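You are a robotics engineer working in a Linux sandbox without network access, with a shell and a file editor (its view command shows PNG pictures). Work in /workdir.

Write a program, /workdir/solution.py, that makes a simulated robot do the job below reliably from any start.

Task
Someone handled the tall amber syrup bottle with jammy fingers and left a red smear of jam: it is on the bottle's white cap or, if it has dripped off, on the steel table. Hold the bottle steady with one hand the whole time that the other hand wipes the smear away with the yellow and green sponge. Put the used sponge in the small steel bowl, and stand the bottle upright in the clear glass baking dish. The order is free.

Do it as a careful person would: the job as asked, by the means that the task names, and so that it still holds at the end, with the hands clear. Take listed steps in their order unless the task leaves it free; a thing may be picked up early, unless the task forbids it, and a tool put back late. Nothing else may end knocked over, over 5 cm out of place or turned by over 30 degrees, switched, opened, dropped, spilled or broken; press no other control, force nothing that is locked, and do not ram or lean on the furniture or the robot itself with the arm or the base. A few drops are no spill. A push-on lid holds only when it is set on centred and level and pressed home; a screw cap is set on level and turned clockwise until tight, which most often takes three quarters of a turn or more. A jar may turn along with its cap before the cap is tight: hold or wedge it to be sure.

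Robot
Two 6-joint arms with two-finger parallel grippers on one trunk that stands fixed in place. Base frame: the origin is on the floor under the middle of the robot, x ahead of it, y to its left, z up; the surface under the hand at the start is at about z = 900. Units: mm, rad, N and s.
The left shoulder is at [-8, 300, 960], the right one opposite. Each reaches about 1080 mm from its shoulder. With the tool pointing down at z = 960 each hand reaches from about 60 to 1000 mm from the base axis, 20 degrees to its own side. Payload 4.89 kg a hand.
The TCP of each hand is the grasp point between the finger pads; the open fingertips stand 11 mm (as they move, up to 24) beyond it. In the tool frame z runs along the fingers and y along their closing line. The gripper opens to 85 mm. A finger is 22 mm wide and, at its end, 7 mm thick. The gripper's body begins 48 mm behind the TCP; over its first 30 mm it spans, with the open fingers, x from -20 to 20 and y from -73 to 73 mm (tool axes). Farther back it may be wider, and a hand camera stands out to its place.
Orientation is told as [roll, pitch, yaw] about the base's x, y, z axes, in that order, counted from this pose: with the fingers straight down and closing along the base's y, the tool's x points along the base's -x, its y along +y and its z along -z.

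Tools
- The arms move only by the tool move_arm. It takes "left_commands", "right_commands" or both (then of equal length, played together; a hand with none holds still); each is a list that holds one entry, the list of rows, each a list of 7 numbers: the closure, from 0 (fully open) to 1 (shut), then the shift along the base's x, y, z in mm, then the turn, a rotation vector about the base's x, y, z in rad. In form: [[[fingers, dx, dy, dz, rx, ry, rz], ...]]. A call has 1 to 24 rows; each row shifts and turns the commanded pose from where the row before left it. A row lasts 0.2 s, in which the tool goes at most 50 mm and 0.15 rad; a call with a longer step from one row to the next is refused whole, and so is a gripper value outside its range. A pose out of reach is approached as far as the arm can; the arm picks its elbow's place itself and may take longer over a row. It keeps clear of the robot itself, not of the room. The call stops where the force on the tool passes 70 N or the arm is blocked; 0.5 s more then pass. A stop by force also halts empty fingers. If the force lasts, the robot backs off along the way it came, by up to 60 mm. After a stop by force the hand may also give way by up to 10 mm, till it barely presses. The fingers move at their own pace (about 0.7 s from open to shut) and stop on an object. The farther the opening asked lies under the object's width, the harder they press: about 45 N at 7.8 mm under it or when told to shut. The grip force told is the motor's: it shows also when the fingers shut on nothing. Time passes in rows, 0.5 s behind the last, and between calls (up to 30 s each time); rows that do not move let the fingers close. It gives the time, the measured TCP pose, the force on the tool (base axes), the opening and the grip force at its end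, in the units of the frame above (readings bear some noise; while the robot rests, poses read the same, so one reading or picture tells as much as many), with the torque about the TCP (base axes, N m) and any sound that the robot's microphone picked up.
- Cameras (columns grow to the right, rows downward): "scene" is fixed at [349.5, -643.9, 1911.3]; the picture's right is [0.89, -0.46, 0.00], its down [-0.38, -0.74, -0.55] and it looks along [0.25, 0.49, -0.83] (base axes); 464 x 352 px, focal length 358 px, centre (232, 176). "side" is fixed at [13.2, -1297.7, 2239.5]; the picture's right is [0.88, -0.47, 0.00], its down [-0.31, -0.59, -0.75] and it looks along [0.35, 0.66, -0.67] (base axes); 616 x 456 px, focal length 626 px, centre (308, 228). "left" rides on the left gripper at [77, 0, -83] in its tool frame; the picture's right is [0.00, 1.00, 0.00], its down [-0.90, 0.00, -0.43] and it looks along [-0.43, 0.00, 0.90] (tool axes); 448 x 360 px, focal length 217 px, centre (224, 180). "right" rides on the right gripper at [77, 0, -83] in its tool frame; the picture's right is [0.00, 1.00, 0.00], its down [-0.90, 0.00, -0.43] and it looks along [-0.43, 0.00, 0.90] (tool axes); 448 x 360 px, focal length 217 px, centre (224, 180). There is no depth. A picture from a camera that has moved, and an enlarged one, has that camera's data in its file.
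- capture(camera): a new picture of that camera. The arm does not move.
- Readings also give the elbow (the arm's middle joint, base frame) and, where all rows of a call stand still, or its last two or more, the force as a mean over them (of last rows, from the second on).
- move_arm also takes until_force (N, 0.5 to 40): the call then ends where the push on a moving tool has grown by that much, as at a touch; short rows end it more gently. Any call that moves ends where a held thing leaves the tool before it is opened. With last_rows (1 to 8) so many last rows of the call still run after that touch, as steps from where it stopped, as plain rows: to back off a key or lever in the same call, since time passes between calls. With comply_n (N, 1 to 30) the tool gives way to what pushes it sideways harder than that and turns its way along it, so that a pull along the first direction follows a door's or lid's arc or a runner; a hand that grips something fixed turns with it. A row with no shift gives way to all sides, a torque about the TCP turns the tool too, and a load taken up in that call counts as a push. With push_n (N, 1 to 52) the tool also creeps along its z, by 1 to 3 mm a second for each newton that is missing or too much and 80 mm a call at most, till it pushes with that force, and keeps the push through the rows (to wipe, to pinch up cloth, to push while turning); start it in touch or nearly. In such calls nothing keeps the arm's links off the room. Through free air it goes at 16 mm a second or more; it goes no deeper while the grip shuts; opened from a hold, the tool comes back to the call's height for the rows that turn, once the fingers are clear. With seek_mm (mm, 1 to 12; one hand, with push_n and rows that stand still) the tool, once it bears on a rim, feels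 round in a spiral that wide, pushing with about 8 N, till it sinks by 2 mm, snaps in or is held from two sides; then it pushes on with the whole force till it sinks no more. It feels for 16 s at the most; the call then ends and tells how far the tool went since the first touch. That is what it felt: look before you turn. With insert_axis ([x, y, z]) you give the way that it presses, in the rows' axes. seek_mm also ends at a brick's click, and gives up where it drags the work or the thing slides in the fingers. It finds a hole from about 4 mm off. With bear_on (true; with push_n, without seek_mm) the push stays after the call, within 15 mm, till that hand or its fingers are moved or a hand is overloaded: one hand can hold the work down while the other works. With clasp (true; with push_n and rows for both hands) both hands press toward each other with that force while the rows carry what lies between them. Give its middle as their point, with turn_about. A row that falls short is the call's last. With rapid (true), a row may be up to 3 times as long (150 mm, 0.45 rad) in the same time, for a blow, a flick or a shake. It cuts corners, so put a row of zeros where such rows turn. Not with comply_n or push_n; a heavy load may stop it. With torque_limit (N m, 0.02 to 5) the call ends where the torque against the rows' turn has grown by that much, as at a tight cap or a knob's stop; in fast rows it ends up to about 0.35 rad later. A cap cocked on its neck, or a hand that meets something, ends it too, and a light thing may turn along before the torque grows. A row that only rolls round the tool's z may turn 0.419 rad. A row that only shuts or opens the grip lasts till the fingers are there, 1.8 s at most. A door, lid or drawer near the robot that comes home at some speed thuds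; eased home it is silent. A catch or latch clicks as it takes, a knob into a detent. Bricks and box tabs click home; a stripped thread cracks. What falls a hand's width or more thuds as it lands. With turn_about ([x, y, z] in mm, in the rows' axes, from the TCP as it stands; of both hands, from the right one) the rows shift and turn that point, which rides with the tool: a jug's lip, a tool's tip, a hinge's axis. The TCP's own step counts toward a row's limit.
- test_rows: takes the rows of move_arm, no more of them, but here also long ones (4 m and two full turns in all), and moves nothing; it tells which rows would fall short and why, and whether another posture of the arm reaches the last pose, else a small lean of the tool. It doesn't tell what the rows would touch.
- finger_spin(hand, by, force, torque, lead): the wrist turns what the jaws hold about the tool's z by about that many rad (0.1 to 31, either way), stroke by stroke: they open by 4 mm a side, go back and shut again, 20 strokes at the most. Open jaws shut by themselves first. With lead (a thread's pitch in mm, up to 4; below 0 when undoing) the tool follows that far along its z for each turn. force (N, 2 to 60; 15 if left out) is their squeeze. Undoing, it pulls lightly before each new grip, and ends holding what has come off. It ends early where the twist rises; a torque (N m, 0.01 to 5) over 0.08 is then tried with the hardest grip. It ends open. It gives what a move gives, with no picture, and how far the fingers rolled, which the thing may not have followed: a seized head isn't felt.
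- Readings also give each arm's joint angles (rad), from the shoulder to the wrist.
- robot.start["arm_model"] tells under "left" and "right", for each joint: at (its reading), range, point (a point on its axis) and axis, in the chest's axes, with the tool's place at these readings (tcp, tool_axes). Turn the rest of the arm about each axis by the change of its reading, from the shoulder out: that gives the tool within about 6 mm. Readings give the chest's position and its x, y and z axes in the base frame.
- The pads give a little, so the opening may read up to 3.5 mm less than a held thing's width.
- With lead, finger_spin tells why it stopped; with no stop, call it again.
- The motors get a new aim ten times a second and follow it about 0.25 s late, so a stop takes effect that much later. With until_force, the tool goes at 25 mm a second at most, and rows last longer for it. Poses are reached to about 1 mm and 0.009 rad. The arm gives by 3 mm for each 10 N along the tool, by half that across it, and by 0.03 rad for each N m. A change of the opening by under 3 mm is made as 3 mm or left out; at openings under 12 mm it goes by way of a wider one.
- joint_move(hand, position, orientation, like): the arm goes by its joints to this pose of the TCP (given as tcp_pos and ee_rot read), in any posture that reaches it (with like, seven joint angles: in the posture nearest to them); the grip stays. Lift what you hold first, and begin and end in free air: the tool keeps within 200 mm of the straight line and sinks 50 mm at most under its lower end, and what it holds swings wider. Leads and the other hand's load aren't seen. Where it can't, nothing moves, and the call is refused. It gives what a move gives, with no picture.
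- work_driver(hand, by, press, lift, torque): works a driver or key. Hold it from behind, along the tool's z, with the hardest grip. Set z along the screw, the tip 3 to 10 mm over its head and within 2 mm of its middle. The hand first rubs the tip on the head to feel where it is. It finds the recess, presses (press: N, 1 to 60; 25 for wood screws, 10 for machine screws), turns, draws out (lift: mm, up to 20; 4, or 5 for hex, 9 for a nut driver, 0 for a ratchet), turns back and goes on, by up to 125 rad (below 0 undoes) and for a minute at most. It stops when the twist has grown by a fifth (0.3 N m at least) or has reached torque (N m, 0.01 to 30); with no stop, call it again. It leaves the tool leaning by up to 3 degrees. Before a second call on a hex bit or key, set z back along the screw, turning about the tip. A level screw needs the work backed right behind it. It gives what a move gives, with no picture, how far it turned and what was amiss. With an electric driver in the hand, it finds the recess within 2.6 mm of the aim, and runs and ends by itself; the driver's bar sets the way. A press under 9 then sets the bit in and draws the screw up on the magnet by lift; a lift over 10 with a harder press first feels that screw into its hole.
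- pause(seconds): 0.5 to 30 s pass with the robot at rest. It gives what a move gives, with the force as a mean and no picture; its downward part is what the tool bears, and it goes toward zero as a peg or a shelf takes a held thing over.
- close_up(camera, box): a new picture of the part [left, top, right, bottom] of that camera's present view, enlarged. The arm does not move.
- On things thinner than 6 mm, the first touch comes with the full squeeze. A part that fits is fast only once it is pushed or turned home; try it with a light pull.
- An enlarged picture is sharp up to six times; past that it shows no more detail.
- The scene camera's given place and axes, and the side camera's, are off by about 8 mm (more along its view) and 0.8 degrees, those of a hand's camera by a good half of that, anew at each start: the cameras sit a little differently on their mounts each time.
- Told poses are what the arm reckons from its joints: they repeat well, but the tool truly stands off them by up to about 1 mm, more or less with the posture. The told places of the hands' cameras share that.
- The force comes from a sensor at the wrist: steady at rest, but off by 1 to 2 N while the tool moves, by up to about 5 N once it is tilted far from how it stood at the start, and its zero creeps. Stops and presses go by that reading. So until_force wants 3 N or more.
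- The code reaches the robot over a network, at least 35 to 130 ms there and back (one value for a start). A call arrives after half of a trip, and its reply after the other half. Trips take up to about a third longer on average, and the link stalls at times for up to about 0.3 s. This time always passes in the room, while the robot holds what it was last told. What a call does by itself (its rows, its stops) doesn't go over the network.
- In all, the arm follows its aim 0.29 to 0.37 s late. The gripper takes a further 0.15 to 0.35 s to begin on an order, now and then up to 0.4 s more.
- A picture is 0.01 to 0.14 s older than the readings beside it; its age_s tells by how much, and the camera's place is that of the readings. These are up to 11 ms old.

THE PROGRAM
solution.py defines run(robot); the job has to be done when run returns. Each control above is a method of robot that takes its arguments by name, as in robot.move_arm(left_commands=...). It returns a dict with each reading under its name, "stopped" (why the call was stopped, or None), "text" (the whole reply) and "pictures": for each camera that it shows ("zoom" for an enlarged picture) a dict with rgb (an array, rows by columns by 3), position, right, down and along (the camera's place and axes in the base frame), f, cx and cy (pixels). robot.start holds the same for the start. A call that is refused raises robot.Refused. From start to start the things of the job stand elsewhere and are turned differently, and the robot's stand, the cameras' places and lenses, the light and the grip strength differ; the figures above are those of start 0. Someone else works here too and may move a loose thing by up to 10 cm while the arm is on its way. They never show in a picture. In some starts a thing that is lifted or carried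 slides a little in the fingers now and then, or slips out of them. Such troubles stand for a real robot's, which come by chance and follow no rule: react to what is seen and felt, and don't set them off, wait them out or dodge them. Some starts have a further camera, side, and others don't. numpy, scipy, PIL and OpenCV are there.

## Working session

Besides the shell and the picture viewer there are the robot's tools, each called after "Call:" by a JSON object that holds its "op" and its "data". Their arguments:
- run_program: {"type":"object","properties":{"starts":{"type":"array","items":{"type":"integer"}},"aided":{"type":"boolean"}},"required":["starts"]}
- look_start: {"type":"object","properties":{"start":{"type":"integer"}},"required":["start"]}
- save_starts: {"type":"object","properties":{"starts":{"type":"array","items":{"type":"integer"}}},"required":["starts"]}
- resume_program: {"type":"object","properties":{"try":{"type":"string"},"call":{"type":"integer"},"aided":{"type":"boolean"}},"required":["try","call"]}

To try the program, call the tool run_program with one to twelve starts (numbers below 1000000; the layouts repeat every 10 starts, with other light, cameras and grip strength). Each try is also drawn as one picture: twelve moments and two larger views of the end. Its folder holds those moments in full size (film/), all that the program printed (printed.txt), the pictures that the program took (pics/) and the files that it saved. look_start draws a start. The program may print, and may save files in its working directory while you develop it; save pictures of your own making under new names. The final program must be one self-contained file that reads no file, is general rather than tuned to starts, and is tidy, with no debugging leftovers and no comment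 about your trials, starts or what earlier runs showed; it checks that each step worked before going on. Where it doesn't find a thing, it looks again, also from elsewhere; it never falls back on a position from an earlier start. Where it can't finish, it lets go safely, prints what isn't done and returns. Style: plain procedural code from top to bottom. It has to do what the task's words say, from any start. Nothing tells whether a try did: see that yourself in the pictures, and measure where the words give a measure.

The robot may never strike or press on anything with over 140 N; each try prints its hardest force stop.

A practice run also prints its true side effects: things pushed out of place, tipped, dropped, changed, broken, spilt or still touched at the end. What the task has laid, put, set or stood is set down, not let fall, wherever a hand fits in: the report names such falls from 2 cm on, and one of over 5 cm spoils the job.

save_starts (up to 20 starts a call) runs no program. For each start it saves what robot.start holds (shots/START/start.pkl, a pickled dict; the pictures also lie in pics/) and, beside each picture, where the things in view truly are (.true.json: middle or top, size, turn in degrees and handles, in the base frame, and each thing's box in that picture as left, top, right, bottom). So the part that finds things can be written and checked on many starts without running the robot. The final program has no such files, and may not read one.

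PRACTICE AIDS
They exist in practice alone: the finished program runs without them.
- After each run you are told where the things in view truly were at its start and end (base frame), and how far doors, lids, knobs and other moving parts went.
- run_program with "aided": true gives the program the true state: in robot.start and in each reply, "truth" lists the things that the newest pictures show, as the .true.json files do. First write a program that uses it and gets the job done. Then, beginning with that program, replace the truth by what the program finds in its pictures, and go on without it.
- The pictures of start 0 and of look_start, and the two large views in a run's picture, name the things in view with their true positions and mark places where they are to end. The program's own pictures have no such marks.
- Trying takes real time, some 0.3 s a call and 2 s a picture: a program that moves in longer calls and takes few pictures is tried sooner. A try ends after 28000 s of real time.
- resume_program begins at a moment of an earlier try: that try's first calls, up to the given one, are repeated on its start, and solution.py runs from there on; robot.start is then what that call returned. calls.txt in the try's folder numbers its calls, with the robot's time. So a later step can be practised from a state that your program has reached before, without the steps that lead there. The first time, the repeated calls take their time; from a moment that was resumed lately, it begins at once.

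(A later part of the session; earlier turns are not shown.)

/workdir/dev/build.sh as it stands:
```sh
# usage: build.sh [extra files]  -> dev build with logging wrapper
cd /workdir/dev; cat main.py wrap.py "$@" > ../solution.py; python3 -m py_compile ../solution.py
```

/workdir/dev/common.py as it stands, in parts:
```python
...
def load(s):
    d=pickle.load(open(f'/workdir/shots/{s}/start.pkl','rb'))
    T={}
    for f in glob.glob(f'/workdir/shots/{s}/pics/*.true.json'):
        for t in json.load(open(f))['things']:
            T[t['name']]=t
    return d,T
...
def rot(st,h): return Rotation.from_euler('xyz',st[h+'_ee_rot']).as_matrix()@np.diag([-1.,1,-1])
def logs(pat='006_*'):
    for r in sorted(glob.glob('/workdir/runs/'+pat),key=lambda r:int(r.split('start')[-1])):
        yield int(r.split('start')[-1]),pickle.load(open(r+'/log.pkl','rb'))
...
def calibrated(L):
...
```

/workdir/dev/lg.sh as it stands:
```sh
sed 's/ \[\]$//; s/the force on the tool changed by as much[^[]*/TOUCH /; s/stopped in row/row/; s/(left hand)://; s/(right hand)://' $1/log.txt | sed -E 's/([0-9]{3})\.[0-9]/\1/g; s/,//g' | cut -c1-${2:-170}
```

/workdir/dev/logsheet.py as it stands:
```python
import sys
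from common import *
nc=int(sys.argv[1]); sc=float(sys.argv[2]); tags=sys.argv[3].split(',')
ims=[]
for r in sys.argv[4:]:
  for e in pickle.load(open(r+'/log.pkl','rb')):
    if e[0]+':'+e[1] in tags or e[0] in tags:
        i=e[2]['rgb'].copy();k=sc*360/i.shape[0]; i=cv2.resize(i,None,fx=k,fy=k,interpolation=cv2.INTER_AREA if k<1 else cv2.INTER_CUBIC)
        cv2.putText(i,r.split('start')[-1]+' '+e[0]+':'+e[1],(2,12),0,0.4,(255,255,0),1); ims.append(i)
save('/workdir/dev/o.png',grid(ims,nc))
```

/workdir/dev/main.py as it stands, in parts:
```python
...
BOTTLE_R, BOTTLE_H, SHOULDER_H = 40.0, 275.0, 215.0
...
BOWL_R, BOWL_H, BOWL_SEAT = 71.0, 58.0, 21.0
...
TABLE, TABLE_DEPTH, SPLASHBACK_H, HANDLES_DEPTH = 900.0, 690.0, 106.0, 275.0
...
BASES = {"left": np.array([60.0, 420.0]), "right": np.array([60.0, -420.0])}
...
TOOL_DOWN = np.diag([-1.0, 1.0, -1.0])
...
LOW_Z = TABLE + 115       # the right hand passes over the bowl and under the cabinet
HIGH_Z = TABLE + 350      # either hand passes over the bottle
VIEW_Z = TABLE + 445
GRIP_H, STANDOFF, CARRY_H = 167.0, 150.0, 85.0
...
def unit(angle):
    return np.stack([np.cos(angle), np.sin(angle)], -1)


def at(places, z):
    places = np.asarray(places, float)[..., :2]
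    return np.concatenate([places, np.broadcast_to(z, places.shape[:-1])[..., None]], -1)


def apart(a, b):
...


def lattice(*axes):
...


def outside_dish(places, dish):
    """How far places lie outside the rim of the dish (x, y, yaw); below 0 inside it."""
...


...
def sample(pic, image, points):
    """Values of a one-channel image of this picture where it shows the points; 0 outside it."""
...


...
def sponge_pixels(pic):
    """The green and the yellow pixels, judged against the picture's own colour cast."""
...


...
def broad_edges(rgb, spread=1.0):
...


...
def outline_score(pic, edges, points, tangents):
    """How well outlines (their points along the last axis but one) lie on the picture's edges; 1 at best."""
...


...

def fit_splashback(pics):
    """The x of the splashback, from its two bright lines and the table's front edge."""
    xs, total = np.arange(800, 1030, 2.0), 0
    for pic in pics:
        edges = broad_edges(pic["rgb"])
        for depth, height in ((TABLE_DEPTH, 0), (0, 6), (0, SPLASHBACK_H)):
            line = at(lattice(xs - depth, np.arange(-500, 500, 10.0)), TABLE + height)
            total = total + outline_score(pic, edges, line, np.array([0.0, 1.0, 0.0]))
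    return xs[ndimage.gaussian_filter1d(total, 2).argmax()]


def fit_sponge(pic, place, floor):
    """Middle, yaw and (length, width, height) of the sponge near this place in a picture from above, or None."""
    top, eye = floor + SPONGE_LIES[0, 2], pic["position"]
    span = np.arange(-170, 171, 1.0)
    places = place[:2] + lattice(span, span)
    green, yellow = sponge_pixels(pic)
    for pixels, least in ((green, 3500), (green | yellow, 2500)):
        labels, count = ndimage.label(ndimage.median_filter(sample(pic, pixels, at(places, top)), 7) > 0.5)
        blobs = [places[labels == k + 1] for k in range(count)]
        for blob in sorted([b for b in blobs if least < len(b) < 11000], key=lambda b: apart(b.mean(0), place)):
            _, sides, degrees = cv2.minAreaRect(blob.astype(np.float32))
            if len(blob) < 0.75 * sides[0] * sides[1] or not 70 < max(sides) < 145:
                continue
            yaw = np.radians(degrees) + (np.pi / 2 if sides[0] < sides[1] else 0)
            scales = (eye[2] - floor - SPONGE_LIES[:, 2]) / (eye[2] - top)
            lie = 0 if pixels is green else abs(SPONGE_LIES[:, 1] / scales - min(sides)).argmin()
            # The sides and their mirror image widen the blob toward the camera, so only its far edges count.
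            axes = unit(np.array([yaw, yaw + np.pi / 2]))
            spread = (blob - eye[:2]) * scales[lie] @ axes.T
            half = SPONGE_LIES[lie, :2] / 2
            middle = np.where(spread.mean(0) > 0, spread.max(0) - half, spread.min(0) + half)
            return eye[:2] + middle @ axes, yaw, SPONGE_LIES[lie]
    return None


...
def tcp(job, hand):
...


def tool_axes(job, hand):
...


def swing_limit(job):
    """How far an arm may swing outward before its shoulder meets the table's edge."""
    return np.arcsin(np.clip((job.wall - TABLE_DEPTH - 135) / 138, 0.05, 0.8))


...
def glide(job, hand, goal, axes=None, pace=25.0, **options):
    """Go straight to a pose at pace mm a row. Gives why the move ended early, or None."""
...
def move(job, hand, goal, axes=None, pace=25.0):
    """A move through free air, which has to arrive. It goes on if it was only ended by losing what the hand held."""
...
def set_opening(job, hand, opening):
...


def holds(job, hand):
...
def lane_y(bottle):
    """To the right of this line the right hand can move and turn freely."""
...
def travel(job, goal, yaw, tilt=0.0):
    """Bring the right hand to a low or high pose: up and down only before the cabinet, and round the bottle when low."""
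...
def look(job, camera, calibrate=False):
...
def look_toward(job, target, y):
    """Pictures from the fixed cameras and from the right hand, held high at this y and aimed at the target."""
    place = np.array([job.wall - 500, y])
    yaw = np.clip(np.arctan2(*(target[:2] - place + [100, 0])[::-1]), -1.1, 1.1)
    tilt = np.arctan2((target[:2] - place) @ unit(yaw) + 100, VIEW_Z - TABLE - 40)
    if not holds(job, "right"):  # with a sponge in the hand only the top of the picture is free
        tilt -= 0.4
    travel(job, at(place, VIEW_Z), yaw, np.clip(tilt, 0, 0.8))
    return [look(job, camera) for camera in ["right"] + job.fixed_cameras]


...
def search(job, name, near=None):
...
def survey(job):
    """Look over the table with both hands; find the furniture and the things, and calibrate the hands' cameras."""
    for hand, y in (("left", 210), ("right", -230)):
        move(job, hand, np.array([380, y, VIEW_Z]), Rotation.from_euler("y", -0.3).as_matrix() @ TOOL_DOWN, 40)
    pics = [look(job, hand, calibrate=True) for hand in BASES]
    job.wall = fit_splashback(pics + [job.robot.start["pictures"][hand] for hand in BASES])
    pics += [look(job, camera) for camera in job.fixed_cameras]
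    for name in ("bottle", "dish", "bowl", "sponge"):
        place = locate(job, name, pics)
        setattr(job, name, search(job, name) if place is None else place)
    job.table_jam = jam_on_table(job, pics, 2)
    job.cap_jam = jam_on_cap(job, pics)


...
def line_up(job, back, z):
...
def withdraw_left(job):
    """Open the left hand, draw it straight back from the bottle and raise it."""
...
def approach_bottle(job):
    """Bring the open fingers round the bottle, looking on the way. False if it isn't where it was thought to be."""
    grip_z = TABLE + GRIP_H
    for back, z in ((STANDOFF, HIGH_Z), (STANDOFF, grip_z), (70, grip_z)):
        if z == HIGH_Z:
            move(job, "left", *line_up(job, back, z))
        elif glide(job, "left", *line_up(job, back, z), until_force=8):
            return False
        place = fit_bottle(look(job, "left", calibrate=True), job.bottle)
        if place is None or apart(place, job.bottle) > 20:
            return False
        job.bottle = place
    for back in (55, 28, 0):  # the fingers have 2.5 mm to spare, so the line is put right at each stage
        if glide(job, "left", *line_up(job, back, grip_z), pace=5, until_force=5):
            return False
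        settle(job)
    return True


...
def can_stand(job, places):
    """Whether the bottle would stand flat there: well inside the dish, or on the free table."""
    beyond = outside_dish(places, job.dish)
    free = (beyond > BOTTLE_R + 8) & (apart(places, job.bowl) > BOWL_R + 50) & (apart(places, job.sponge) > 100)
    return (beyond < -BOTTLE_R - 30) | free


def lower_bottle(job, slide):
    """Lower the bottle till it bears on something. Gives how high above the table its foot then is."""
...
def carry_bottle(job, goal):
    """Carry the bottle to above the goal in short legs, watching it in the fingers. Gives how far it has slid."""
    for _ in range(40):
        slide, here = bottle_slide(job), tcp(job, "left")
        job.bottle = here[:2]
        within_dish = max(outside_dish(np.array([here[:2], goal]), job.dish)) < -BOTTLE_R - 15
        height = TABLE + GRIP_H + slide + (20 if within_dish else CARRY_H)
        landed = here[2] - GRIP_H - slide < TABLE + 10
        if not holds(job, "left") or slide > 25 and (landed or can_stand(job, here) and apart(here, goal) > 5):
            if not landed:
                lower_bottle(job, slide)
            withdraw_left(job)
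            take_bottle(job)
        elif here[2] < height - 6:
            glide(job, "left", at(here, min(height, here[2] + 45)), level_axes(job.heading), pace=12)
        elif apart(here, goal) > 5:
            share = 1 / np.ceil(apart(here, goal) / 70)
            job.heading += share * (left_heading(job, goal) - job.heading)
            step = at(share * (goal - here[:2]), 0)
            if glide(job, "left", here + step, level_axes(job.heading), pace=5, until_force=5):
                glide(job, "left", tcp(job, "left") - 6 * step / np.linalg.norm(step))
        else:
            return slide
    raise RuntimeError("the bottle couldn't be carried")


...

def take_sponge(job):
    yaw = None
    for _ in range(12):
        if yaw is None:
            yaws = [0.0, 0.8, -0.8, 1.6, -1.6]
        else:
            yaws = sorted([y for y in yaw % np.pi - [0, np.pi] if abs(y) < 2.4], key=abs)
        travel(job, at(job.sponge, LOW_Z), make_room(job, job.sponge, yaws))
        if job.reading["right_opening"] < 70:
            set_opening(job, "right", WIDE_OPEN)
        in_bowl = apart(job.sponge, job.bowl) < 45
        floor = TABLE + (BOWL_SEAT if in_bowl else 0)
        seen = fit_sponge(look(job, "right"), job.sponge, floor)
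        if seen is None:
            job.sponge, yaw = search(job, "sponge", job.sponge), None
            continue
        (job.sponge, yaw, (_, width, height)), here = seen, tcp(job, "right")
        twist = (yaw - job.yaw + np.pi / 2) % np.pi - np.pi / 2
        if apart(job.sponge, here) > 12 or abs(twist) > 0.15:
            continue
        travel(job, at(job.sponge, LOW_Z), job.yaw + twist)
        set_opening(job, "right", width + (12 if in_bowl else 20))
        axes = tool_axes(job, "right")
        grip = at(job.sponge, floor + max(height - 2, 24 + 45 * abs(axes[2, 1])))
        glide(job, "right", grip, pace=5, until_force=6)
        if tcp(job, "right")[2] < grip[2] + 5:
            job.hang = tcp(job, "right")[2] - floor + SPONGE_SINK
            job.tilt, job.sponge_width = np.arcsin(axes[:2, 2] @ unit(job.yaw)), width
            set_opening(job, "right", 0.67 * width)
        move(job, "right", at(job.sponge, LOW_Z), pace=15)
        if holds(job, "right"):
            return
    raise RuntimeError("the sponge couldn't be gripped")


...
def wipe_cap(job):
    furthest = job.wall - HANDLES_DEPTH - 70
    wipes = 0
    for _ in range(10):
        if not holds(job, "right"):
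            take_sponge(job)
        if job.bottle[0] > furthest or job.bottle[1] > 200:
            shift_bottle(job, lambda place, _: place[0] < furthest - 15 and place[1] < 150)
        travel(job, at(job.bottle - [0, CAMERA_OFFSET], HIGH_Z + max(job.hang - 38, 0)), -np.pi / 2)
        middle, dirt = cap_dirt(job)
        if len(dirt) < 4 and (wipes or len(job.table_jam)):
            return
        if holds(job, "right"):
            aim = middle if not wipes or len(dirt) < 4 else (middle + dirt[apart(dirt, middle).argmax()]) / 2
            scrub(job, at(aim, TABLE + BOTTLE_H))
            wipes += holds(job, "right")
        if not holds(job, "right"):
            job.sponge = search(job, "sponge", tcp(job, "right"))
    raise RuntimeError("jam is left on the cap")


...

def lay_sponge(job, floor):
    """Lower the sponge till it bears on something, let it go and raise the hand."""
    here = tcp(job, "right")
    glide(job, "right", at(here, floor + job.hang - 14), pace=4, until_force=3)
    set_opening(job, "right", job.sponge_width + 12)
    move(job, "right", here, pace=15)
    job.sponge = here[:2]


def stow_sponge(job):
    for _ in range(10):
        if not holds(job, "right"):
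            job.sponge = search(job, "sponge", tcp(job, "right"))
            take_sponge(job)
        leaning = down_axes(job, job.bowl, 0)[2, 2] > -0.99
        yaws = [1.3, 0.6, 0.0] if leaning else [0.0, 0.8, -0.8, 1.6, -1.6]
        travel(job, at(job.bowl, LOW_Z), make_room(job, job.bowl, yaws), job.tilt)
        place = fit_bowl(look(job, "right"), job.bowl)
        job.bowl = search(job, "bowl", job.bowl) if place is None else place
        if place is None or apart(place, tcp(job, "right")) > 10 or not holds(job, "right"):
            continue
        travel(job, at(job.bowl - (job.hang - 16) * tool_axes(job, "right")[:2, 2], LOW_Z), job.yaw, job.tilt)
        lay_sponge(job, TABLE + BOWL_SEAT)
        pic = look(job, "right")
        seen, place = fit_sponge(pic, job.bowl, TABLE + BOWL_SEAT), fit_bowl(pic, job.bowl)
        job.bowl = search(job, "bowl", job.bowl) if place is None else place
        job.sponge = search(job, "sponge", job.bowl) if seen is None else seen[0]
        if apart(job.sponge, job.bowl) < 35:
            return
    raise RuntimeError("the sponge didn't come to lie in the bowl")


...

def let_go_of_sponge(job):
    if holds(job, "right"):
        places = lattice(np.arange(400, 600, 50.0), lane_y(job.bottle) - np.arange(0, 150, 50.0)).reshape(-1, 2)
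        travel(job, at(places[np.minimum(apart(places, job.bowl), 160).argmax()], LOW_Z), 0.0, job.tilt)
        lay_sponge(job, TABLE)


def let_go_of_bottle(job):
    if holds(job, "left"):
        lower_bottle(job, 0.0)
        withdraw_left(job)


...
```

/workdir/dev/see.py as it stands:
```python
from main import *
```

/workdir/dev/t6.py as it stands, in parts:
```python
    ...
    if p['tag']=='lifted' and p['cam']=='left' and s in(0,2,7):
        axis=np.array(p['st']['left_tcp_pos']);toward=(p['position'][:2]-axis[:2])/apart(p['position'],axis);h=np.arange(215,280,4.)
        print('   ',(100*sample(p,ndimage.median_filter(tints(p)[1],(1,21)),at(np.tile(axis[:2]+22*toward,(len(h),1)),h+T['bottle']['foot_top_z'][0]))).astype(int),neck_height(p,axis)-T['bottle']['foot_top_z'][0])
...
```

```bash
cd /workdir; sh dev/lg.sh runs/008_start7 120 | grep -v "travel\|approach_bottle\|scrub" | sed -n 1,200p; cd dev; python3 logsheet.py 3 1 look_closely:zoom ../runs/008_start{2,7,9}
```

```text
1.4 survey l - [379 210 1345] [-1.1 -0.2 0.8] 85.1 0.0
2.9 survey r - [379 -229 1345] [-0.6 0.4 -0.3] 85.1 0.1
   > fit_splashback  904
   > locate bottle [537.  52.]
   > locate dish [747.  196.    1.5]
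   > locate bowl [ 765. -269.]
   > locate sponge [555. -86.]
   > jam_on_table  (0 '')
   > jam_on_cap  True
21.0 take_bottle l - [419 189 1300] [-2.1 -2.1 6.4] 85.1 0.1
   > fit_bottle  [538  49.3]
   > fit_bottle  [539  49.6]
   > fit_bottle  [538  50.5]
52.6 set_opening l - [538 50.7 1066] [-1.9 -2.1 5.6] 78.8 28.8
   > jam_on_cap  True
   > jam_on_table  (0 '')
   > make_room  0.8
   > fit_sponge  (([562 -85.5]) 1.7681918907414145 ([90. 60. 32.]))
   > make_room  1.77
   > fit_sponge  (([558 -86.5]) 1.7731179564544908 ([90. 60. 32.]))
76.3 set_opening r - [558 -87.0 1015] [-0.6 -0.2 0.3] 80.3 0.1
80.7 take_sponge r - [558 -87.0 930] [-0.2 0.3 0.4] 80.3 0.0
82.8 set_opening r - [559 -86.8 932] [0.3 0.2 5.6] 43.1 7.7
84.8 take_sponge r - [558 -86.5 1012] [-0.3 -0.3 -0.6] 42.5 5.8
   * sponge -> [538 -25.0 1229]  rel [0 2 -22]
   > cap_dirt  (([539  48.1]) 2303)
   > cap_dirt  (([539.   48.1]) 0)
   > make_room  0.0
   * sponge -> [763 -269 993]  rel [-2 0 -22]
   > fit_bowl  [ 765.  -267]
197 lay_sponge r row 18  TOUCH [765 -268 950] [0.0 -0.6 2.2] 42.9 7.0
199 set_opening r - [765 -268 949] [0.0 -0.2 -0.1] 72.8 0.1
201 lay_sponge r - [765 -268 1015] [-0.8 -0.8 -0.2] 72.8 0.1
   * sponge -> [765 -269 938]  rel [0 -1 -77]
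   > fit_sponge  (([ 767.  -266]) 3.141592653589793 ([90. 60. 32.]))
   > fit_bowl  [ 764 -268. ]
   > bottle_slide  0.0
215 carry_bottle l - [539 50.6 1111] [-2.1 -2.8 -7.2] 78.8 29.1
   * bottle -> [540 50.0 1082] 0 rel [1 -1 -29]
   > bottle_slide  0.0
218 carry_bottle l - [539 50.8 1151] [-2.2 -2.2 -6.7] 78.8 28.7
   * bottle -> [541 50.0 1123] 0 rel [2 -1 -29]
   > bottle_slide  0.0
223 carry_bottle l - [590 87.2 1152] [-2.2 -2.9 -6.6] 78.8 29.0
   * bottle -> [592 87.0 1123] 0 rel [1 0 -29]
   > bottle_slide  0.0
228 carry_bottle l - [643 123 1151] [-2.0 -1.9 -6.4] 78.8 28.7
   * bottle -> [644 123 1122] 0 rel [1 0 -30]
   > bottle_slide  0.0
233 carry_bottle l - [695 159 1152] [-2.2 -1.6 -6.4] 78.8 28.7
   * bottle -> [697 159 1123] 0 rel [2 -1 -29]
   > bottle_slide  0.0
237 carry_bottle l - [747 196 1151] [-2.3 -1.4 -5.3] 78.8 28.4
   * bottle -> [749 196 1123] 0 rel [2 0 -29]
   > bottle_slide  0.0
   > locate dish [756.  187.    1.5]
   > bottle_slide  0.0
254 lower_bottle l row 22  TOUCH [747 196 1070] [-0.7 -2.1 -0.5] 78.8 28.3
   * bottle -> [748 196 1040] 0 rel [1 0 -30]
   > bottle_slide  0.0
   > lower_bottle  3.1
257 set_opening l - [747 196 1070] [-1.9 -2.1 6.4] 85.1 0.0
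262 withdraw_left l - [603 243 1070] [-2.5 -1.9 6.6] 85.1 0.1
264 withdraw_left l - [603 242 1249] [-2.5 -1.4 5.9] 85.1 0.0
   > fit_bottle  [749 194]
   > locate dish [759.  190.    1.5]
```

View /workdir/dev/o.png

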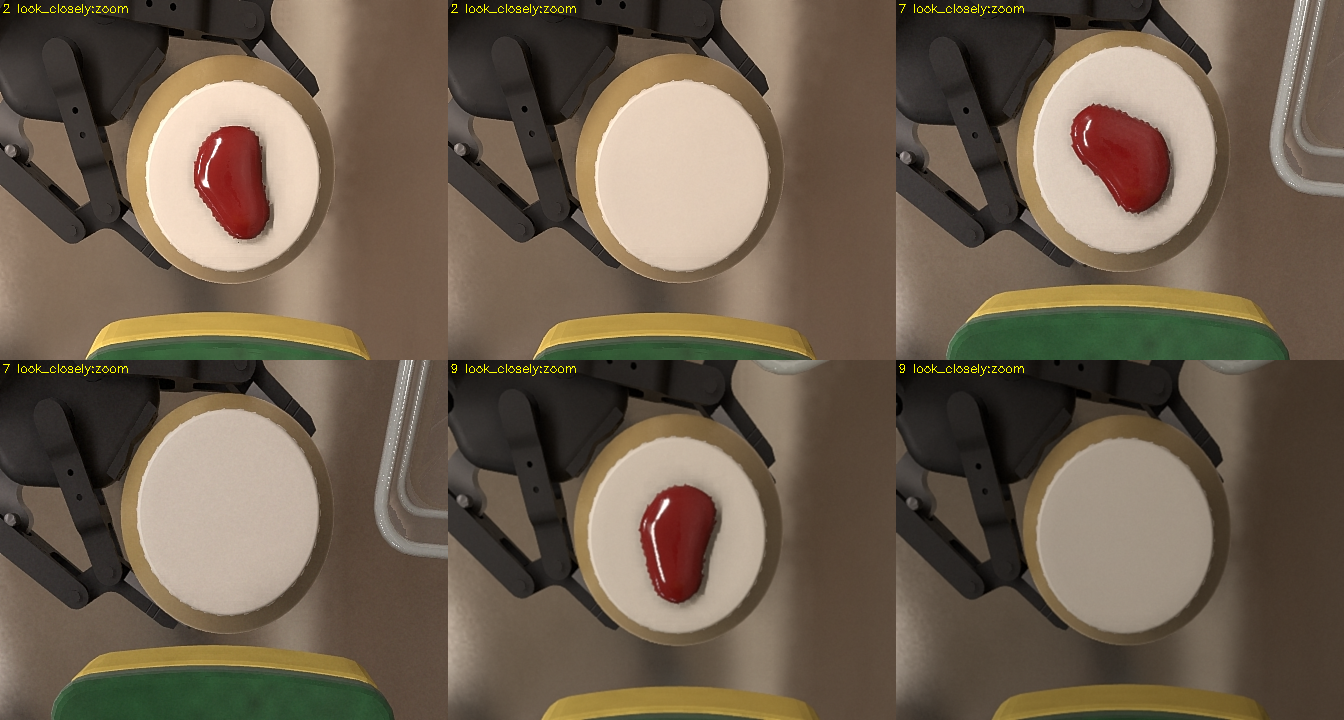

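```bash
cd /workdir/dev; python3 - <<'E'
import re
s=open('main.py').read()
old=s[s.index('def fit_splashback'):s.index('def fit_sponge')]
new='''def fit_splashback(pics):
    """The x of the splashback: roughly from its two bright lines and the table's front edge, then from that edge alone."""
    def best_fit(xs, lines):
        total = sum(outline_score(pic, broad_edges(pic["rgb"]), at(lattice(xs - depth, ys), TABLE + height), [0, 1, 0])
                    for pic in pics for depth, height in lines)
        return xs[ndimage.gaussian_filter1d(total, 2).argmax()], total.max()

    ys, front_edge = np.arange(-500, 500, 10.0), (TABLE_DEPTH, 0)
    rough, _ = best_fit(np.arange(800, 1030, 2.0), [front_edge, (0, 6), (0, SPLASHBACK_H)])
    fine, score = best_fit(rough + np.arange(-18, 19, 1.0), [front_edge])
    return fine if score > 0.5 else rough


'''
s=s.replace(old,new)
s=s.replace("return np.arcsin(np.clip((job.wall - TABLE_DEPTH - 135) / 138, 0.05, 0.8))","return np.clip((job.wall - TABLE_DEPTH - 122) / 200, 0.0, 0.9)")
s=s.replace('''    for hand, y in (("left", 210), ("right", -230)):
        move(job, hand, np.array([380, y, VIEW_Z]), Rotation.from_euler("y", -0.3).as_matrix() @ TOOL_DOWN, 40)
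    pics = [look(job, hand, calibrate=True) for hand in BASES]
    job.wall = fit_splashback(pics + [job.robot.start["pictures"][hand] for hand in BASES])
    pics += [look(job, camera) for camera in job.fixed_cameras]
''','''    for hand, y in (("left", 210), ("right", -230)):
        move(job, hand, np.array([320, y, VIEW_Z]), TOOL_DOWN)
    job.wall = fit_splashback([look(job, hand, calibrate=True) for hand in BASES])
    for hand in BASES:
        move(job, hand, tcp(job, hand) + [60, 0, 0], Rotation.from_euler("y", -0.3).as_matrix() @ TOOL_DOWN)
    pics = [look(job, camera) for camera in [*BASES, *job.fixed_cameras]]
''')
open('main.py','w').write(s)
E
sh build.sh
```

```text
(no output)
```

Call:
{"op": "run_program", "data": {"starts": [9,11,13,14,15,16,18,20], "aided": true}}

```text
start 9: the program ran to its end; ended at 262 s after 143 calls; force stops 0; side effects: none; picture: runs/009_start9/film.png
truly, at the start (base frame, mm): corn syrup bottle middle [478.0, -14.0, 1037.0], turned 34.0 degrees; bench sponge middle [490.0, -166.0, 916.0]; prep bowl middle [535.0, -495.0, 930.0], turned 49.0 degrees; glass baking dish middle [635.0, 232.0, 928.0], turned -158.0 degrees
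truly, at the end (base frame, mm): corn syrup bottle middle [633.0, 231.0, 1040.0], turned 67.0 degrees; bench sponge middle [533.0, -494.0, 940.0]; prep bowl middle [536.0, -492.0, 930.0], turned 49.0 degrees; glass baking dish middle [635.0, 232.0, 928.0], turned -159.0 degrees
truly, parts that move: wall cabinet right door turns from 0 (shut) to 100 (open) degrees: 0 at the start, 0 to 0 on the way, 0 at the end
Done: the smear is wiped away, the sponge lies in the bowl and the bottle stands in the dish.

start 11: the program ran to its end; ended at 253 s after 144 calls; force stops 0; side effects: none; picture: runs/009_start11/film.png
truly, at the start (base frame, mm): corn syrup bottle middle [555.0, -13.0, 1037.0], turned -40.0 degrees; bench sponge middle [649.0, -307.0, 916.0]; prep bowl middle [745.0, -158.0, 930.0], turned 173.0 degrees; glass baking dish middle [695.0, 266.0, 928.0], turned 178.0 degrees
truly, at the end (base frame, mm): corn syrup bottle middle [686.0, 266.0, 1040.0], turned -12.0 degrees; bench sponge middle [744.0, -157.0, 938.0]; prep bowl middle [745.0, -158.0, 930.0], turned 173.0 degrees; glass baking dish middle [695.0, 266.0, 928.0], turned 178.0 degrees; coffee filter pack middle [785.0, 535.0, 964.0], turned 0.0 degrees
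truly, parts that move: wall cabinet right door turns from 0 (shut) to 100 (open) degrees: 0 at the start, 0 to 0 on the way, 0 at the end
Done: the smear is wiped away, the sponge lies in the bowl and the bottle stands in the dish.

start 13: the program ran to its end; ended at 246 s after 137 calls; force stops 0; side effects: none; picture: runs/009_start13/film.png
truly, at the start (base frame, mm): corn syrup bottle middle [607.0, 4.0, 1037.0], turned -14.0 degrees; bench sponge middle [578.0, -264.0, 916.0]; prep bowl middle [849.0, -218.0, 930.0], turned -75.0 degrees; glass baking dish middle [733.0, 280.0, 928.0], turned -5.0 degrees
truly, at the end (base frame, mm): corn syrup bottle middle [728.0, 273.0, 1040.0], turned 13.0 degrees; bench sponge middle [849.0, -218.0, 937.0]; prep bowl middle [849.0, -218.0, 930.0], turned -75.0 degrees; glass baking dish middle [733.0, 280.0, 928.0], turned -5.0 degrees
truly, parts that move: wall cabinet right door turns from 0 (shut) to 100 (open) degrees: 0 at the start, 0 to 0 on the way, 0 at the end
Done: the smear is wiped away, the sponge lies in the bowl and the bottle stands in the dish.

start 14: the program ran to its end; ended at 257 s after 145 calls; force stops 0; side effects: none; picture: runs/009_start14/film.png
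truly, at the start (base frame, mm): corn syrup bottle middle [544.0, 35.0, 1037.0], turned -59.0 degrees; bench sponge middle [439.0, -115.0, 916.0]; prep bowl middle [731.0, -262.0, 930.0], turned -94.0 degrees; glass baking dish middle [677.0, 299.0, 928.0], turned 76.0 degrees
truly, at the end (base frame, mm): corn syrup bottle middle [679.0, 298.0, 1040.0], turned -33.0 degrees; bench sponge middle [730.0, -261.0, 937.0]; prep bowl middle [731.0, -262.0, 930.0], turned -94.0 degrees; glass baking dish middle [677.0, 299.0, 928.0], turned 76.0 degrees
truly, parts that move: wall cabinet right door turns from 0 (shut) to 100 (open) degrees: 0 at the start, 0 to 0 on the way, 0 at the end
Done: the smear is wiped away, the sponge lies in the bowl and the bottle stands in the dish.

start 15: the program ran to its end; ended at 288 s after 168 calls; force stops 0; side effects: none; picture: runs/009_start15/film.png
truly, at the start (base frame, mm): corn syrup bottle middle [537.0, -18.0, 1037.0], turned 57.0 degrees; bench sponge middle [804.0, -233.0, 916.0]; prep bowl middle [672.0, -480.0, 930.0], turned -47.0 degrees; glass baking dish middle [654.0, 249.0, 928.0], turned 156.0 degrees
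truly, at the end (base frame, mm): corn syrup bottle middle [660.0, 247.0, 1040.0], turned 82.0 degrees; bench sponge middle [671.0, -480.0, 939.0]; prep bowl middle [671.0, -480.0, 930.0], turned -47.0 degrees; glass baking dish middle [654.0, 249.0, 928.0], turned 156.0 degrees
truly, parts that move: wall cabinet right door turns from 0 (shut) to 100 (open) degrees: 0 at the start, 0 to 0 on the way, 0 at the end
Done: the smear is wiped away, the sponge lies in the bowl and the bottle stands in the dish.

start 16: the program ran to its end; ended at 300 s after 174 calls; force stops 0; side effects: none; picture: runs/009_start16/film.png
truly, at the start (base frame, mm): corn syrup bottle middle [489.0, -19.0, 1037.0], turned 142.0 degrees; bench sponge middle [345.0, -197.0, 916.0]; prep bowl middle [573.0, -303.0, 930.0], turned 114.0 degrees; glass baking dish middle [734.0, 223.0, 928.0], turned -101.0 degrees
truly, at the end (base frame, mm): corn syrup bottle middle [733.0, 222.0, 1040.0], turned 173.0 degrees; bench sponge middle [573.0, -303.0, 937.0]; prep bowl middle [573.0, -303.0, 930.0], turned 114.0 degrees; glass baking dish middle [734.0, 223.0, 928.0], turned -101.0 degrees; coffee filter pack middle [735.0, 535.0, 964.0], turned 0.0 degrees
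truly, parts that move: wall cabinet right door turns from 0 (shut) to 100 (open) degrees: 0 at the start, 0 to 0 on the way, 0 at the end
Done: the smear is wiped away, the sponge lies in the bowl and the bottle stands in the dish.

start 18: the program ran to its end; ended at 252 s after 143 calls; force stops 0; side effects: none; picture: runs/009_start18/film.png
truly, at the start (base frame, mm): corn syrup bottle middle [472.0, -5.0, 1037.0], turned 32.0 degrees; bench sponge middle [731.0, -153.0, 916.0]; prep bowl middle [798.0, -325.0, 930.0], turned -92.0 degrees; glass baking dish middle [615.0, 266.0, 928.0], turned -94.0 degrees
truly, at the end (base frame, mm): corn syrup bottle middle [613.0, 269.0, 1040.0], turned 76.0 degrees; bench sponge middle [797.0, -325.0, 938.0]; prep bowl middle [798.0, -325.0, 930.0], turned -91.0 degrees; glass baking dish middle [615.0, 266.0, 928.0], turned -94.0 degrees
truly, parts that move: wall cabinet right door turns from 0 (shut) to 100 (open) degrees: 0 at the start, 0 to 0 on the way, 0 at the end
Done: the smear is wiped away, the sponge lies in the bowl and the bottle stands in the dish.

start 20: the program ran to its end; ended at 252 s after 137 calls; force stops 0; side effects: none; picture: runs/009_start20/film.png
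truly, at the start (base frame, mm): corn syrup bottle middle [540.0, 0.0, 1037.0], turned -90.0 degrees; bench sponge middle [745.0, -285.0, 916.0]; prep bowl middle [528.0, -461.0, 930.0], turned 49.0 degrees; glass baking dish middle [789.0, 68.0, 928.0], turned 93.0 degrees
truly, at the end (base frame, mm): corn syrup bottle middle [796.0, 66.0, 1040.0], turned -74.0 degrees; bench sponge middle [528.0, -460.0, 938.0]; prep bowl middle [528.0, -461.0, 930.0], turned 49.0 degrees; glass baking dish middle [789.0, 68.0, 928.0], turned 93.0 degrees
truly, parts that move: wall cabinet right door turns from 0 (shut) to 100 (open) degrees: 0 at the start, 0 to 0 on the way, 0 at the end
Done: the smear is wiped away, the sponge lies in the bowl and the bottle stands in the dish.
```

```bash
cd /workdir; cat > dev/an.sh <<'E'
for r in "$@"; do echo "== $r"; sh /workdir/dev/lg.sh $r 200 | grep -E "splashback|leant|blocked|reach|heard|None|left the tool|\* (bowl|dish|pack)|cap_dirt|lower_bottle  |locate|(carry|approach)_bottle l row|take_sponge r row|fit_bowl" | tr -s ' ' | tr '\n' ';' | sed 's/ > //g'; echo; echo -n "slides: "; grep bottle_slide $r/log.txt | awk '{printf "%d ",$3}'; echo; done
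E
sh dev/an.sh runs/009_*
```

```text
== runs/009_start11
fit_splashback 910;locate bottle [555. -14.];locate dish [687. 265. 0.];locate bowl [ 753. -155.];locate sponge [ 648. -305.];cap_dirt (([554. -14.2]) 2297);cap_dirt (([553 -14.4]) 0);fit_bowl [ 741. -156.];fit_bowl [ 743 -155];fit_bowl [ 741 -156];locate dish [687. 268. 0.];lower_bottle 3.3;locate dish [687. 268. 0.];
slides: 0 0 0 0 0 0 0 0 0 0 
== runs/009_start13
fit_splashback 961;locate bottle [609. 4.];locate dish [726. 274. 3.1];locate bowl [ 846. -221.];locate sponge [ 573. -263.];cap_dirt (([606 4.9]) 2313);cap_dirt (([606 4.7]) 0);fit_bowl [ 845 -218];fit_bowl [ 847 -217. ];locate dish [726. 271. 3.];lower_bottle 3.5;locate dish [726. 274. 3.1];
slides: 0 0 0 0 0 0 0 0 0 0 
== runs/009_start14
fit_splashback 915;locate bottle [546. 37.];locate dish [678. 298. 1.3];locate bowl [ 738. -266.];locate sponge [ 438. -116.];cap_dirt (([543 36. ]) 2326);cap_dirt (([543 35.4]) 0);fit_bowl [ 728. -262.];fit_bowl [ 729 -261];fit_bowl [ 730. -264];locate dish [675. 304. 1.3];lower_bottle 2.9;locate dish [675. 298. 1.3];
slides: 0 0 0 0 0 0 0 0 0 0 
== runs/009_start15
fit_splashback 910;locate bottle [540. -14.];locate dish [657. 247. 2.7];locate bowl [ 675. -485.];locate sponge [ 795. -233.];cap_dirt (([539 -19.4]) 2331);cap_dirt (([539 -19.5]) 0);fit_bowl [ 667 -479. ];fit_bowl [ 667. -481];locate dish [654. 244. 2.7];lower_bottle 2.8;locate dish [654. 244. 2.7];
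slides: 0 38 0 0 0 0 0 0 0 0 0 0 
== runs/009_start16
fit_splashback 862;locate bottle [492. -17.];locate dish [738. 220. 1.4];locate bowl [ 579. -302.];locate sponge [ 348. -182.];cap_dirt (([489 -21.1]) 2265);cap_dirt (([489. -21.3]) 0);fit_bowl [ 569 -303. ];fit_bowl [ 569. -303];fit_bowl [ 569 -304];lower_bottle 0.1;locate dish [735. 217. 1.4];lower_bottle 5.3;locate dish [735. 217. 1.4];
slides: 0 33 32 0 2 2 2 2 2 2 2 2 2 
== runs/009_start18
fit_splashback 863;locate bottle [474. -2.];locate dish [612. 268. 1.5];locate bowl [ 807. -323.];locate sponge [ 726. -149.];cap_dirt (([471 -5.1]) 2216);cap_dirt (([471. -5.2]) 0);fit_bowl [ 795 -323. ];fit_bowl [ 796. -323];fit_bowl [ 798 -323. ];locate dish [621. 268. 1.5];lower_bottle 2.9;locate dish [618. 268. 1.5];
slides: 0 0 0 0 0 0 0 0 0 0 
== runs/009_start20
fit_splashback 909;locate bottle [543. -2.];locate dish [795. 64. 1.6];locate bowl [ 534. -467.];locate sponge [ 738. -287.];cap_dirt (([542. -0.8]) 2362);cap_dirt (([541 -0.9]) 0);fit_bowl [ 524 -461];fit_bowl [ 527. -460];fit_bowl [ 524 -463];locate dish [792. 61. 1.6];lower_bottle 3.6;locate dish [795. 64. 1.6];
slides: 0 0 0 0 0 0 0 0 0 
== runs/009_start9
fit_splashback 860;locate bottle [480. -11.];locate dish [630. 232. 0.3];locate bowl [ 543. -497.];locate sponge [ 486. -167.];cap_dirt (([478 -14.7]) 2305);cap_dirt (([478 -14.6]) 0);fit_bowl [ 531 -496];fit_bowl [ 531. -495]; * bowl -> [536 -492 930] 0;fit_bowl [ 531 -493. ];locate dish [630. 229. 0.4];lower_bottle 5.9;locate dish [639. 229. 0.4];
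slides: 0 0 0 0 0 0 0 0 0 3 
```

```bash
cd /workdir/dev; python3 logsheet.py 4 0.8 stow_sponge:right ../runs/009_start{9,13,18}; cat > t3.py <<'E'
from common import *
from see import *
for s,L in logs('009_*'):
    out=[]
    for p in calibrated(L):
        st=p['st']
        if p['cam']=='right' and st['right_opening']<50:
            xs=np.arange(-10,90,1.)
            line=np.array(st['right_tcp_pos'])+lattice(xs,[0],[6])[:,0,0]@rot(st,'right').T
            g,y=[sample(p,m,line)>0.5 for m in sponge_pixels(p)]
            out.append((p['tag'][:4],xs[g].min() if g.any() else None,xs[g].max() if g.any() else None,xs[y].max() if y.any() else None))
    print(s,*[' '.join(map(str,o))+';' for o in out])
E
python3 t3.py
```

```text
9 look -10.0 50.0 56.0; look -10.0 50.0 56.0; stow -10.0 52.0 57.0; stow -10.0 52.0 57.0;
11 look -10.0 50.0 56.0; look -10.0 50.0 56.0; stow -10.0 52.0 58.0; stow -10.0 52.0 58.0;
13 look -10.0 50.0 56.0; look -10.0 50.0 55.0; stow -10.0 48.0 55.0;
14 look -10.0 53.0 58.0; look -10.0 53.0 58.0; stow -10.0 51.0 57.0; stow -10.0 51.0 57.0;
15 look -10.0 50.0 55.0; look -10.0 50.0 55.0; stow -10.0 51.0 56.0;
16 look -10.0 47.0 51.0; look -10.0 47.0 51.0; stow -10.0 49.0 53.0; stow -10.0 49.0 53.0;
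18 look -10.0 52.0 58.0; look -10.0 52.0 57.0; stow -10.0 51.0 58.0; stow -10.0 51.0 57.0;
20 look -10.0 48.0 54.0; look -10.0 48.0 54.0; stow -10.0 48.0 55.0; stow -10.0 49.0 54.0;
```

View /workdir/dev/o.png

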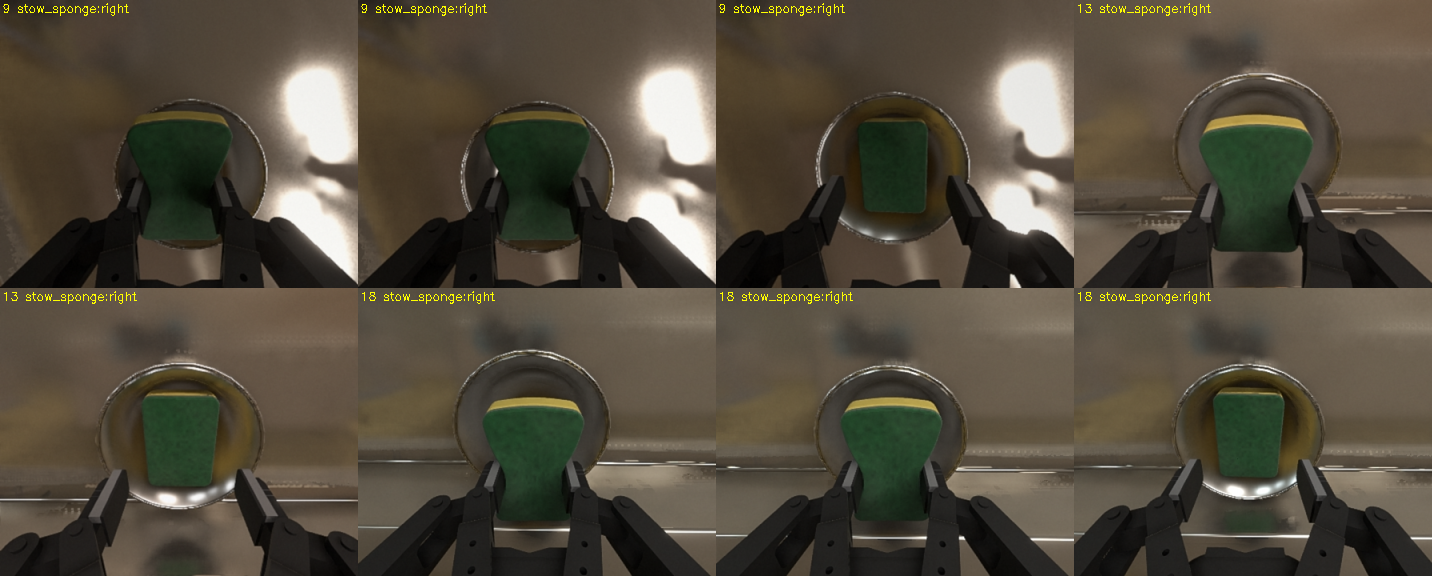

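```bash
cd /workdir/dev; cp main.py main_v1.py; python3 - <<'E'
s=open('main.py').read()
def rep(a,b):
    global s
    assert s.count(a)==1,(s.count(a),a)
    s=s.replace(a,b)
rep('''    for back, z in ((STANDOFF, HIGH_Z), (STANDOFF, grip_z), (70, grip_z)):
        if z == HIGH_Z:
            move(job, "left", *line_up(job, back, z))
        elif glide(job, "left", *line_up(job, back, z), until_force=8):
''','''    for back, z in ((STANDOFF, HIGH_Z), (STANDOFF, grip_z), (105, grip_z), (70, grip_z), (40, grip_z)):
        if z == HIGH_Z:
            move(job, "left", *line_up(job, back, z))
        elif glide(job, "left", *line_up(job, back, z), until_force=6):
''')
rep("for back in (55, 28, 0):","for back in (25, 0):")
rep('''def take_sponge(job):
    yaw = None
    for _ in range(12):
        if yaw is None:
''','''def sponge_shift(job):
    """How far the held sponge sticks out toward the camera, beyond what a grip in its middle would give."""
    length, _, height = job.sponge_size
    pic, reaches = look(job, "right"), np.arange(-10, 110, 1.0)
    line = tcp(job, "right") + at(np.outer(reaches, [1, 0]), job.hang - height) @ tool_axes(job, "right").T
    covered = max([sample(pic, pixels, line) > 0.5 for pixels in sponge_pixels(pic)], key=lambda c: c[:25].sum())
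    return reaches[np.argmin(ndimage.median_filter(covered, 7))] - length / 2 - 5


def lay_sponge(job, floor):
    """Lower the sponge till it bears on something, let it go and raise the hand."""
    here = tcp(job, "right")
    glide(job, "right", at(here, floor + job.hang - 14), pace=4, until_force=3)
    set_opening(job, "right", job.sponge_size[1] + 12)
    move(job, "right", here, pace=15)
    job.sponge = here[:2]


def let_go_of_sponge(job):
    if holds(job, "right"):
        places = lattice(np.arange(400, 700, 50.0), lane_y(job.bottle) - np.arange(0, 150, 50.0)).reshape(-1, 2)
        free = np.minimum(apart(places, job.bowl) - BOWL_R, outside_dish(places, job.dish))
        travel(job, at(places[np.minimum(free, 110).argmax()], LOW_Z), 0.0, job.tilt)
        lay_sponge(job, TABLE)


def take_sponge(job):
    """See that the right hand holds the sponge by its middle. A lost one is sought, a shifted one is gripped anew."""
    for _ in range(5):
        if holds(job, "right") and abs(sponge_shift(job)) < 15:
            return
        let_go_of_sponge(job)
        if job.sponge is None:
            job.sponge = search(job, "sponge", tcp(job, "right"))
        pick_sponge(job)
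    raise RuntimeError("the sponge doesn't stay in the hand")


def pick_sponge(job):
    yaw = None
    for _ in range(12):
        if yaw is None:
''')
rep('''        (job.sponge, yaw, (_, width, height)), here = seen, tcp(job, "right")
''','''        job.sponge, yaw, job.sponge_size = seen
        _, width, height = job.sponge_size
''')
rep("if apart(job.sponge, here) > 12 or","if apart(job.sponge, tcp(job, \"right\")) > 12 or")
rep("job.tilt, job.sponge_width = np.arcsin(axes[:2, 2] @ unit(job.yaw)), width","job.tilt = np.arcsin(axes[:2, 2] @ unit(job.yaw))")
rep('''        if holds(job, "right"):
            return
    raise RuntimeError("the sponge couldn't be gripped")''','''        if holds(job, "right"):
            job.sponge = None
            return
    raise RuntimeError("the sponge couldn't be gripped")''')
rep('''    free = (beyond > BOTTLE_R + 8) & (apart(places, job.bowl) > BOWL_R + 50) & (apart(places, job.sponge) > 100)
''','''    free = (beyond > BOTTLE_R + 8) & (apart(places, job.bowl) > BOWL_R + 50)
    if job.sponge is not None:
        free &= apart(places, job.sponge) > 100
''')
rep('''        if not holds(job, "right"):
            take_sponge(job)
        if job.bottle[0]''','''        take_sponge(job)
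        if job.bottle[0]''')
rep('''        if not holds(job, "right"):
            job.sponge = search(job, "sponge", tcp(job, "right"))
    raise RuntimeError("jam is left on the cap")''','''    raise RuntimeError("jam is left on the cap")''')
rep('''        if not holds(job, "right"):
            take_sponge(job)
        spot =''','''        take_sponge(job)
        spot =''')
rep('''        if not holds(job, "right"):
            job.sponge = search(job, "sponge", spot)
''','')
i=s.rindex('def lay_sponge');j=s.index('def stow_sponge');s=s[:i]+s[j:]
i=s.rindex('def let_go_of_sponge');j=s.index('def let_go_of_bottle');s=s[:i]+s[j:]
rep('''        if not holds(job, "right"):
            job.sponge = search(job, "sponge", tcp(job, "right"))
            take_sponge(job)
        leaning''','''        take_sponge(job)
        leaning''')
rep('''        landed = here[2] - GRIP_H - slide < TABLE + 10
        if not holds(job, "left") or slide > 25 and (landed or can_stand(job, here) and apart(here, goal) > 5):
            if not landed:
                lower_bottle(job, slide)
            withdraw_left(job)
''','''        stands = here[2] - GRIP_H - slide < TABLE + 6
        if holds(job, "left") and slide > 25 and not stands and can_stand(job, here) and apart(here, goal) > 5:
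            stands = lower_bottle(job, slide) < 18
            if not stands:
                glide(job, "left", here, pace=12)
        if not holds(job, "left") or slide > 25 and stands:
            withdraw_left(job)
''')
open('main.py','w').write(s)
E
cat > hooks.py <<'E'


_S=SimpleNamespace(name=None,n=0,done=False,job=None)
def _setup(p):
    key=(round(p.start['left_tcp_pos'][0]),round(p.start['right_tcp_pos'][0]),round(p.start['left_tcp_pos'][1]))
    _S.name,*_S.args=_SCEN.get(key,_SCEN.get(None,('none',))); print('scenario',_S.name,_S.args)
    g=globals();sv=g['survey']
    def survey(job):
        _S.job=job
        if _S.name=='noside' or 'noside' in _S.args: job.fixed_cameras=['scene']
        sv(job)
        if _S.name=='early':
            for n,o in _S.args[0].items():
                v=getattr(job,n).copy(); v[:2]+=o; setattr(job,n,v)
        if _S.name=='late':
            for n,(o,cnt) in _S.args[0].items():
                setattr(job,n,getattr(job,n)+o)
                def mk(fn,o=o,left=[cnt],n=n):
                    def f(pic,place,*a):
                        if left[0]<=0: return fn(pic,place,*a)
                        left[0]-=1; r=fn(pic,place-o,*a)
                        return r if r is None else (r[0]+o,*r[1:]) if n=='sponge' else r+o
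                    return f
                g['fit_'+n]=mk(g['fit_'+n])
    g['survey']=survey
def _before(s,name,k,fs):
    if _S.name=='drop' and name=='move_arm' and not _S.done:
        hand,within,tag,count=_S.args[:4]
        if within in fs and fs[-1]==tag and hand+'_commands' in k and _S.job.closure[hand]>0.4:
            _S.n+=1
            if _S.n==count:
                _S.done=True; s.txt.append('   !! DROP')
                s.r.move_arm(**{hand+'_commands':[[[0,0,0,0,0,0,0]]]})
                s.r.move_arm(**{hand+'_commands':[[[_S.job.closure[hand],0,0,0,0,0,0]]]})
E
cat > scen.py <<'E'
import sys,os
from common import *
sc=eval(sys.argv[1]); out={}
for s,v in sc.items():
    if s is None: out[None]=v; continue
    d=load(s)[0]; out[(round(d['left_tcp_pos'][0]),round(d['right_tcp_pos'][0]),round(d['left_tcp_pos'][1]))]=v
open('/workdir/dev/_scen.py','w').write('\n_SCEN='+repr(out)+'\n')
os.system('sh /workdir/dev/build.sh hooks.py _scen.py'); print(list(sc))
E
python3 scen.py "{0:('early',dict(bottle=(-60,70),sponge=(-70,60),bowl=(60,80),dish=(-50,85))),
1:('early',dict(bottle=(70,-70),sponge=(90,-30),bowl=(20,-98),dish=(30,-95)),'noside'),
3:('late',dict(bottle=((25,25),3),sponge=((30,25),2),bowl=((-30,40),1))),
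4:('drop','right','wipe_cap','travel',9),
5:('drop','right','wipe_cap','scrub',2),
6:('drop','right','stow_sponge','travel',3),
7:('drop','left','stand_bottle','carry_bottle',7),
8:('drop','left','stand_bottle','carry_bottle',4)}"
```

```text
[0, 1, 3, 4, 5, 6, 7, 8]
```

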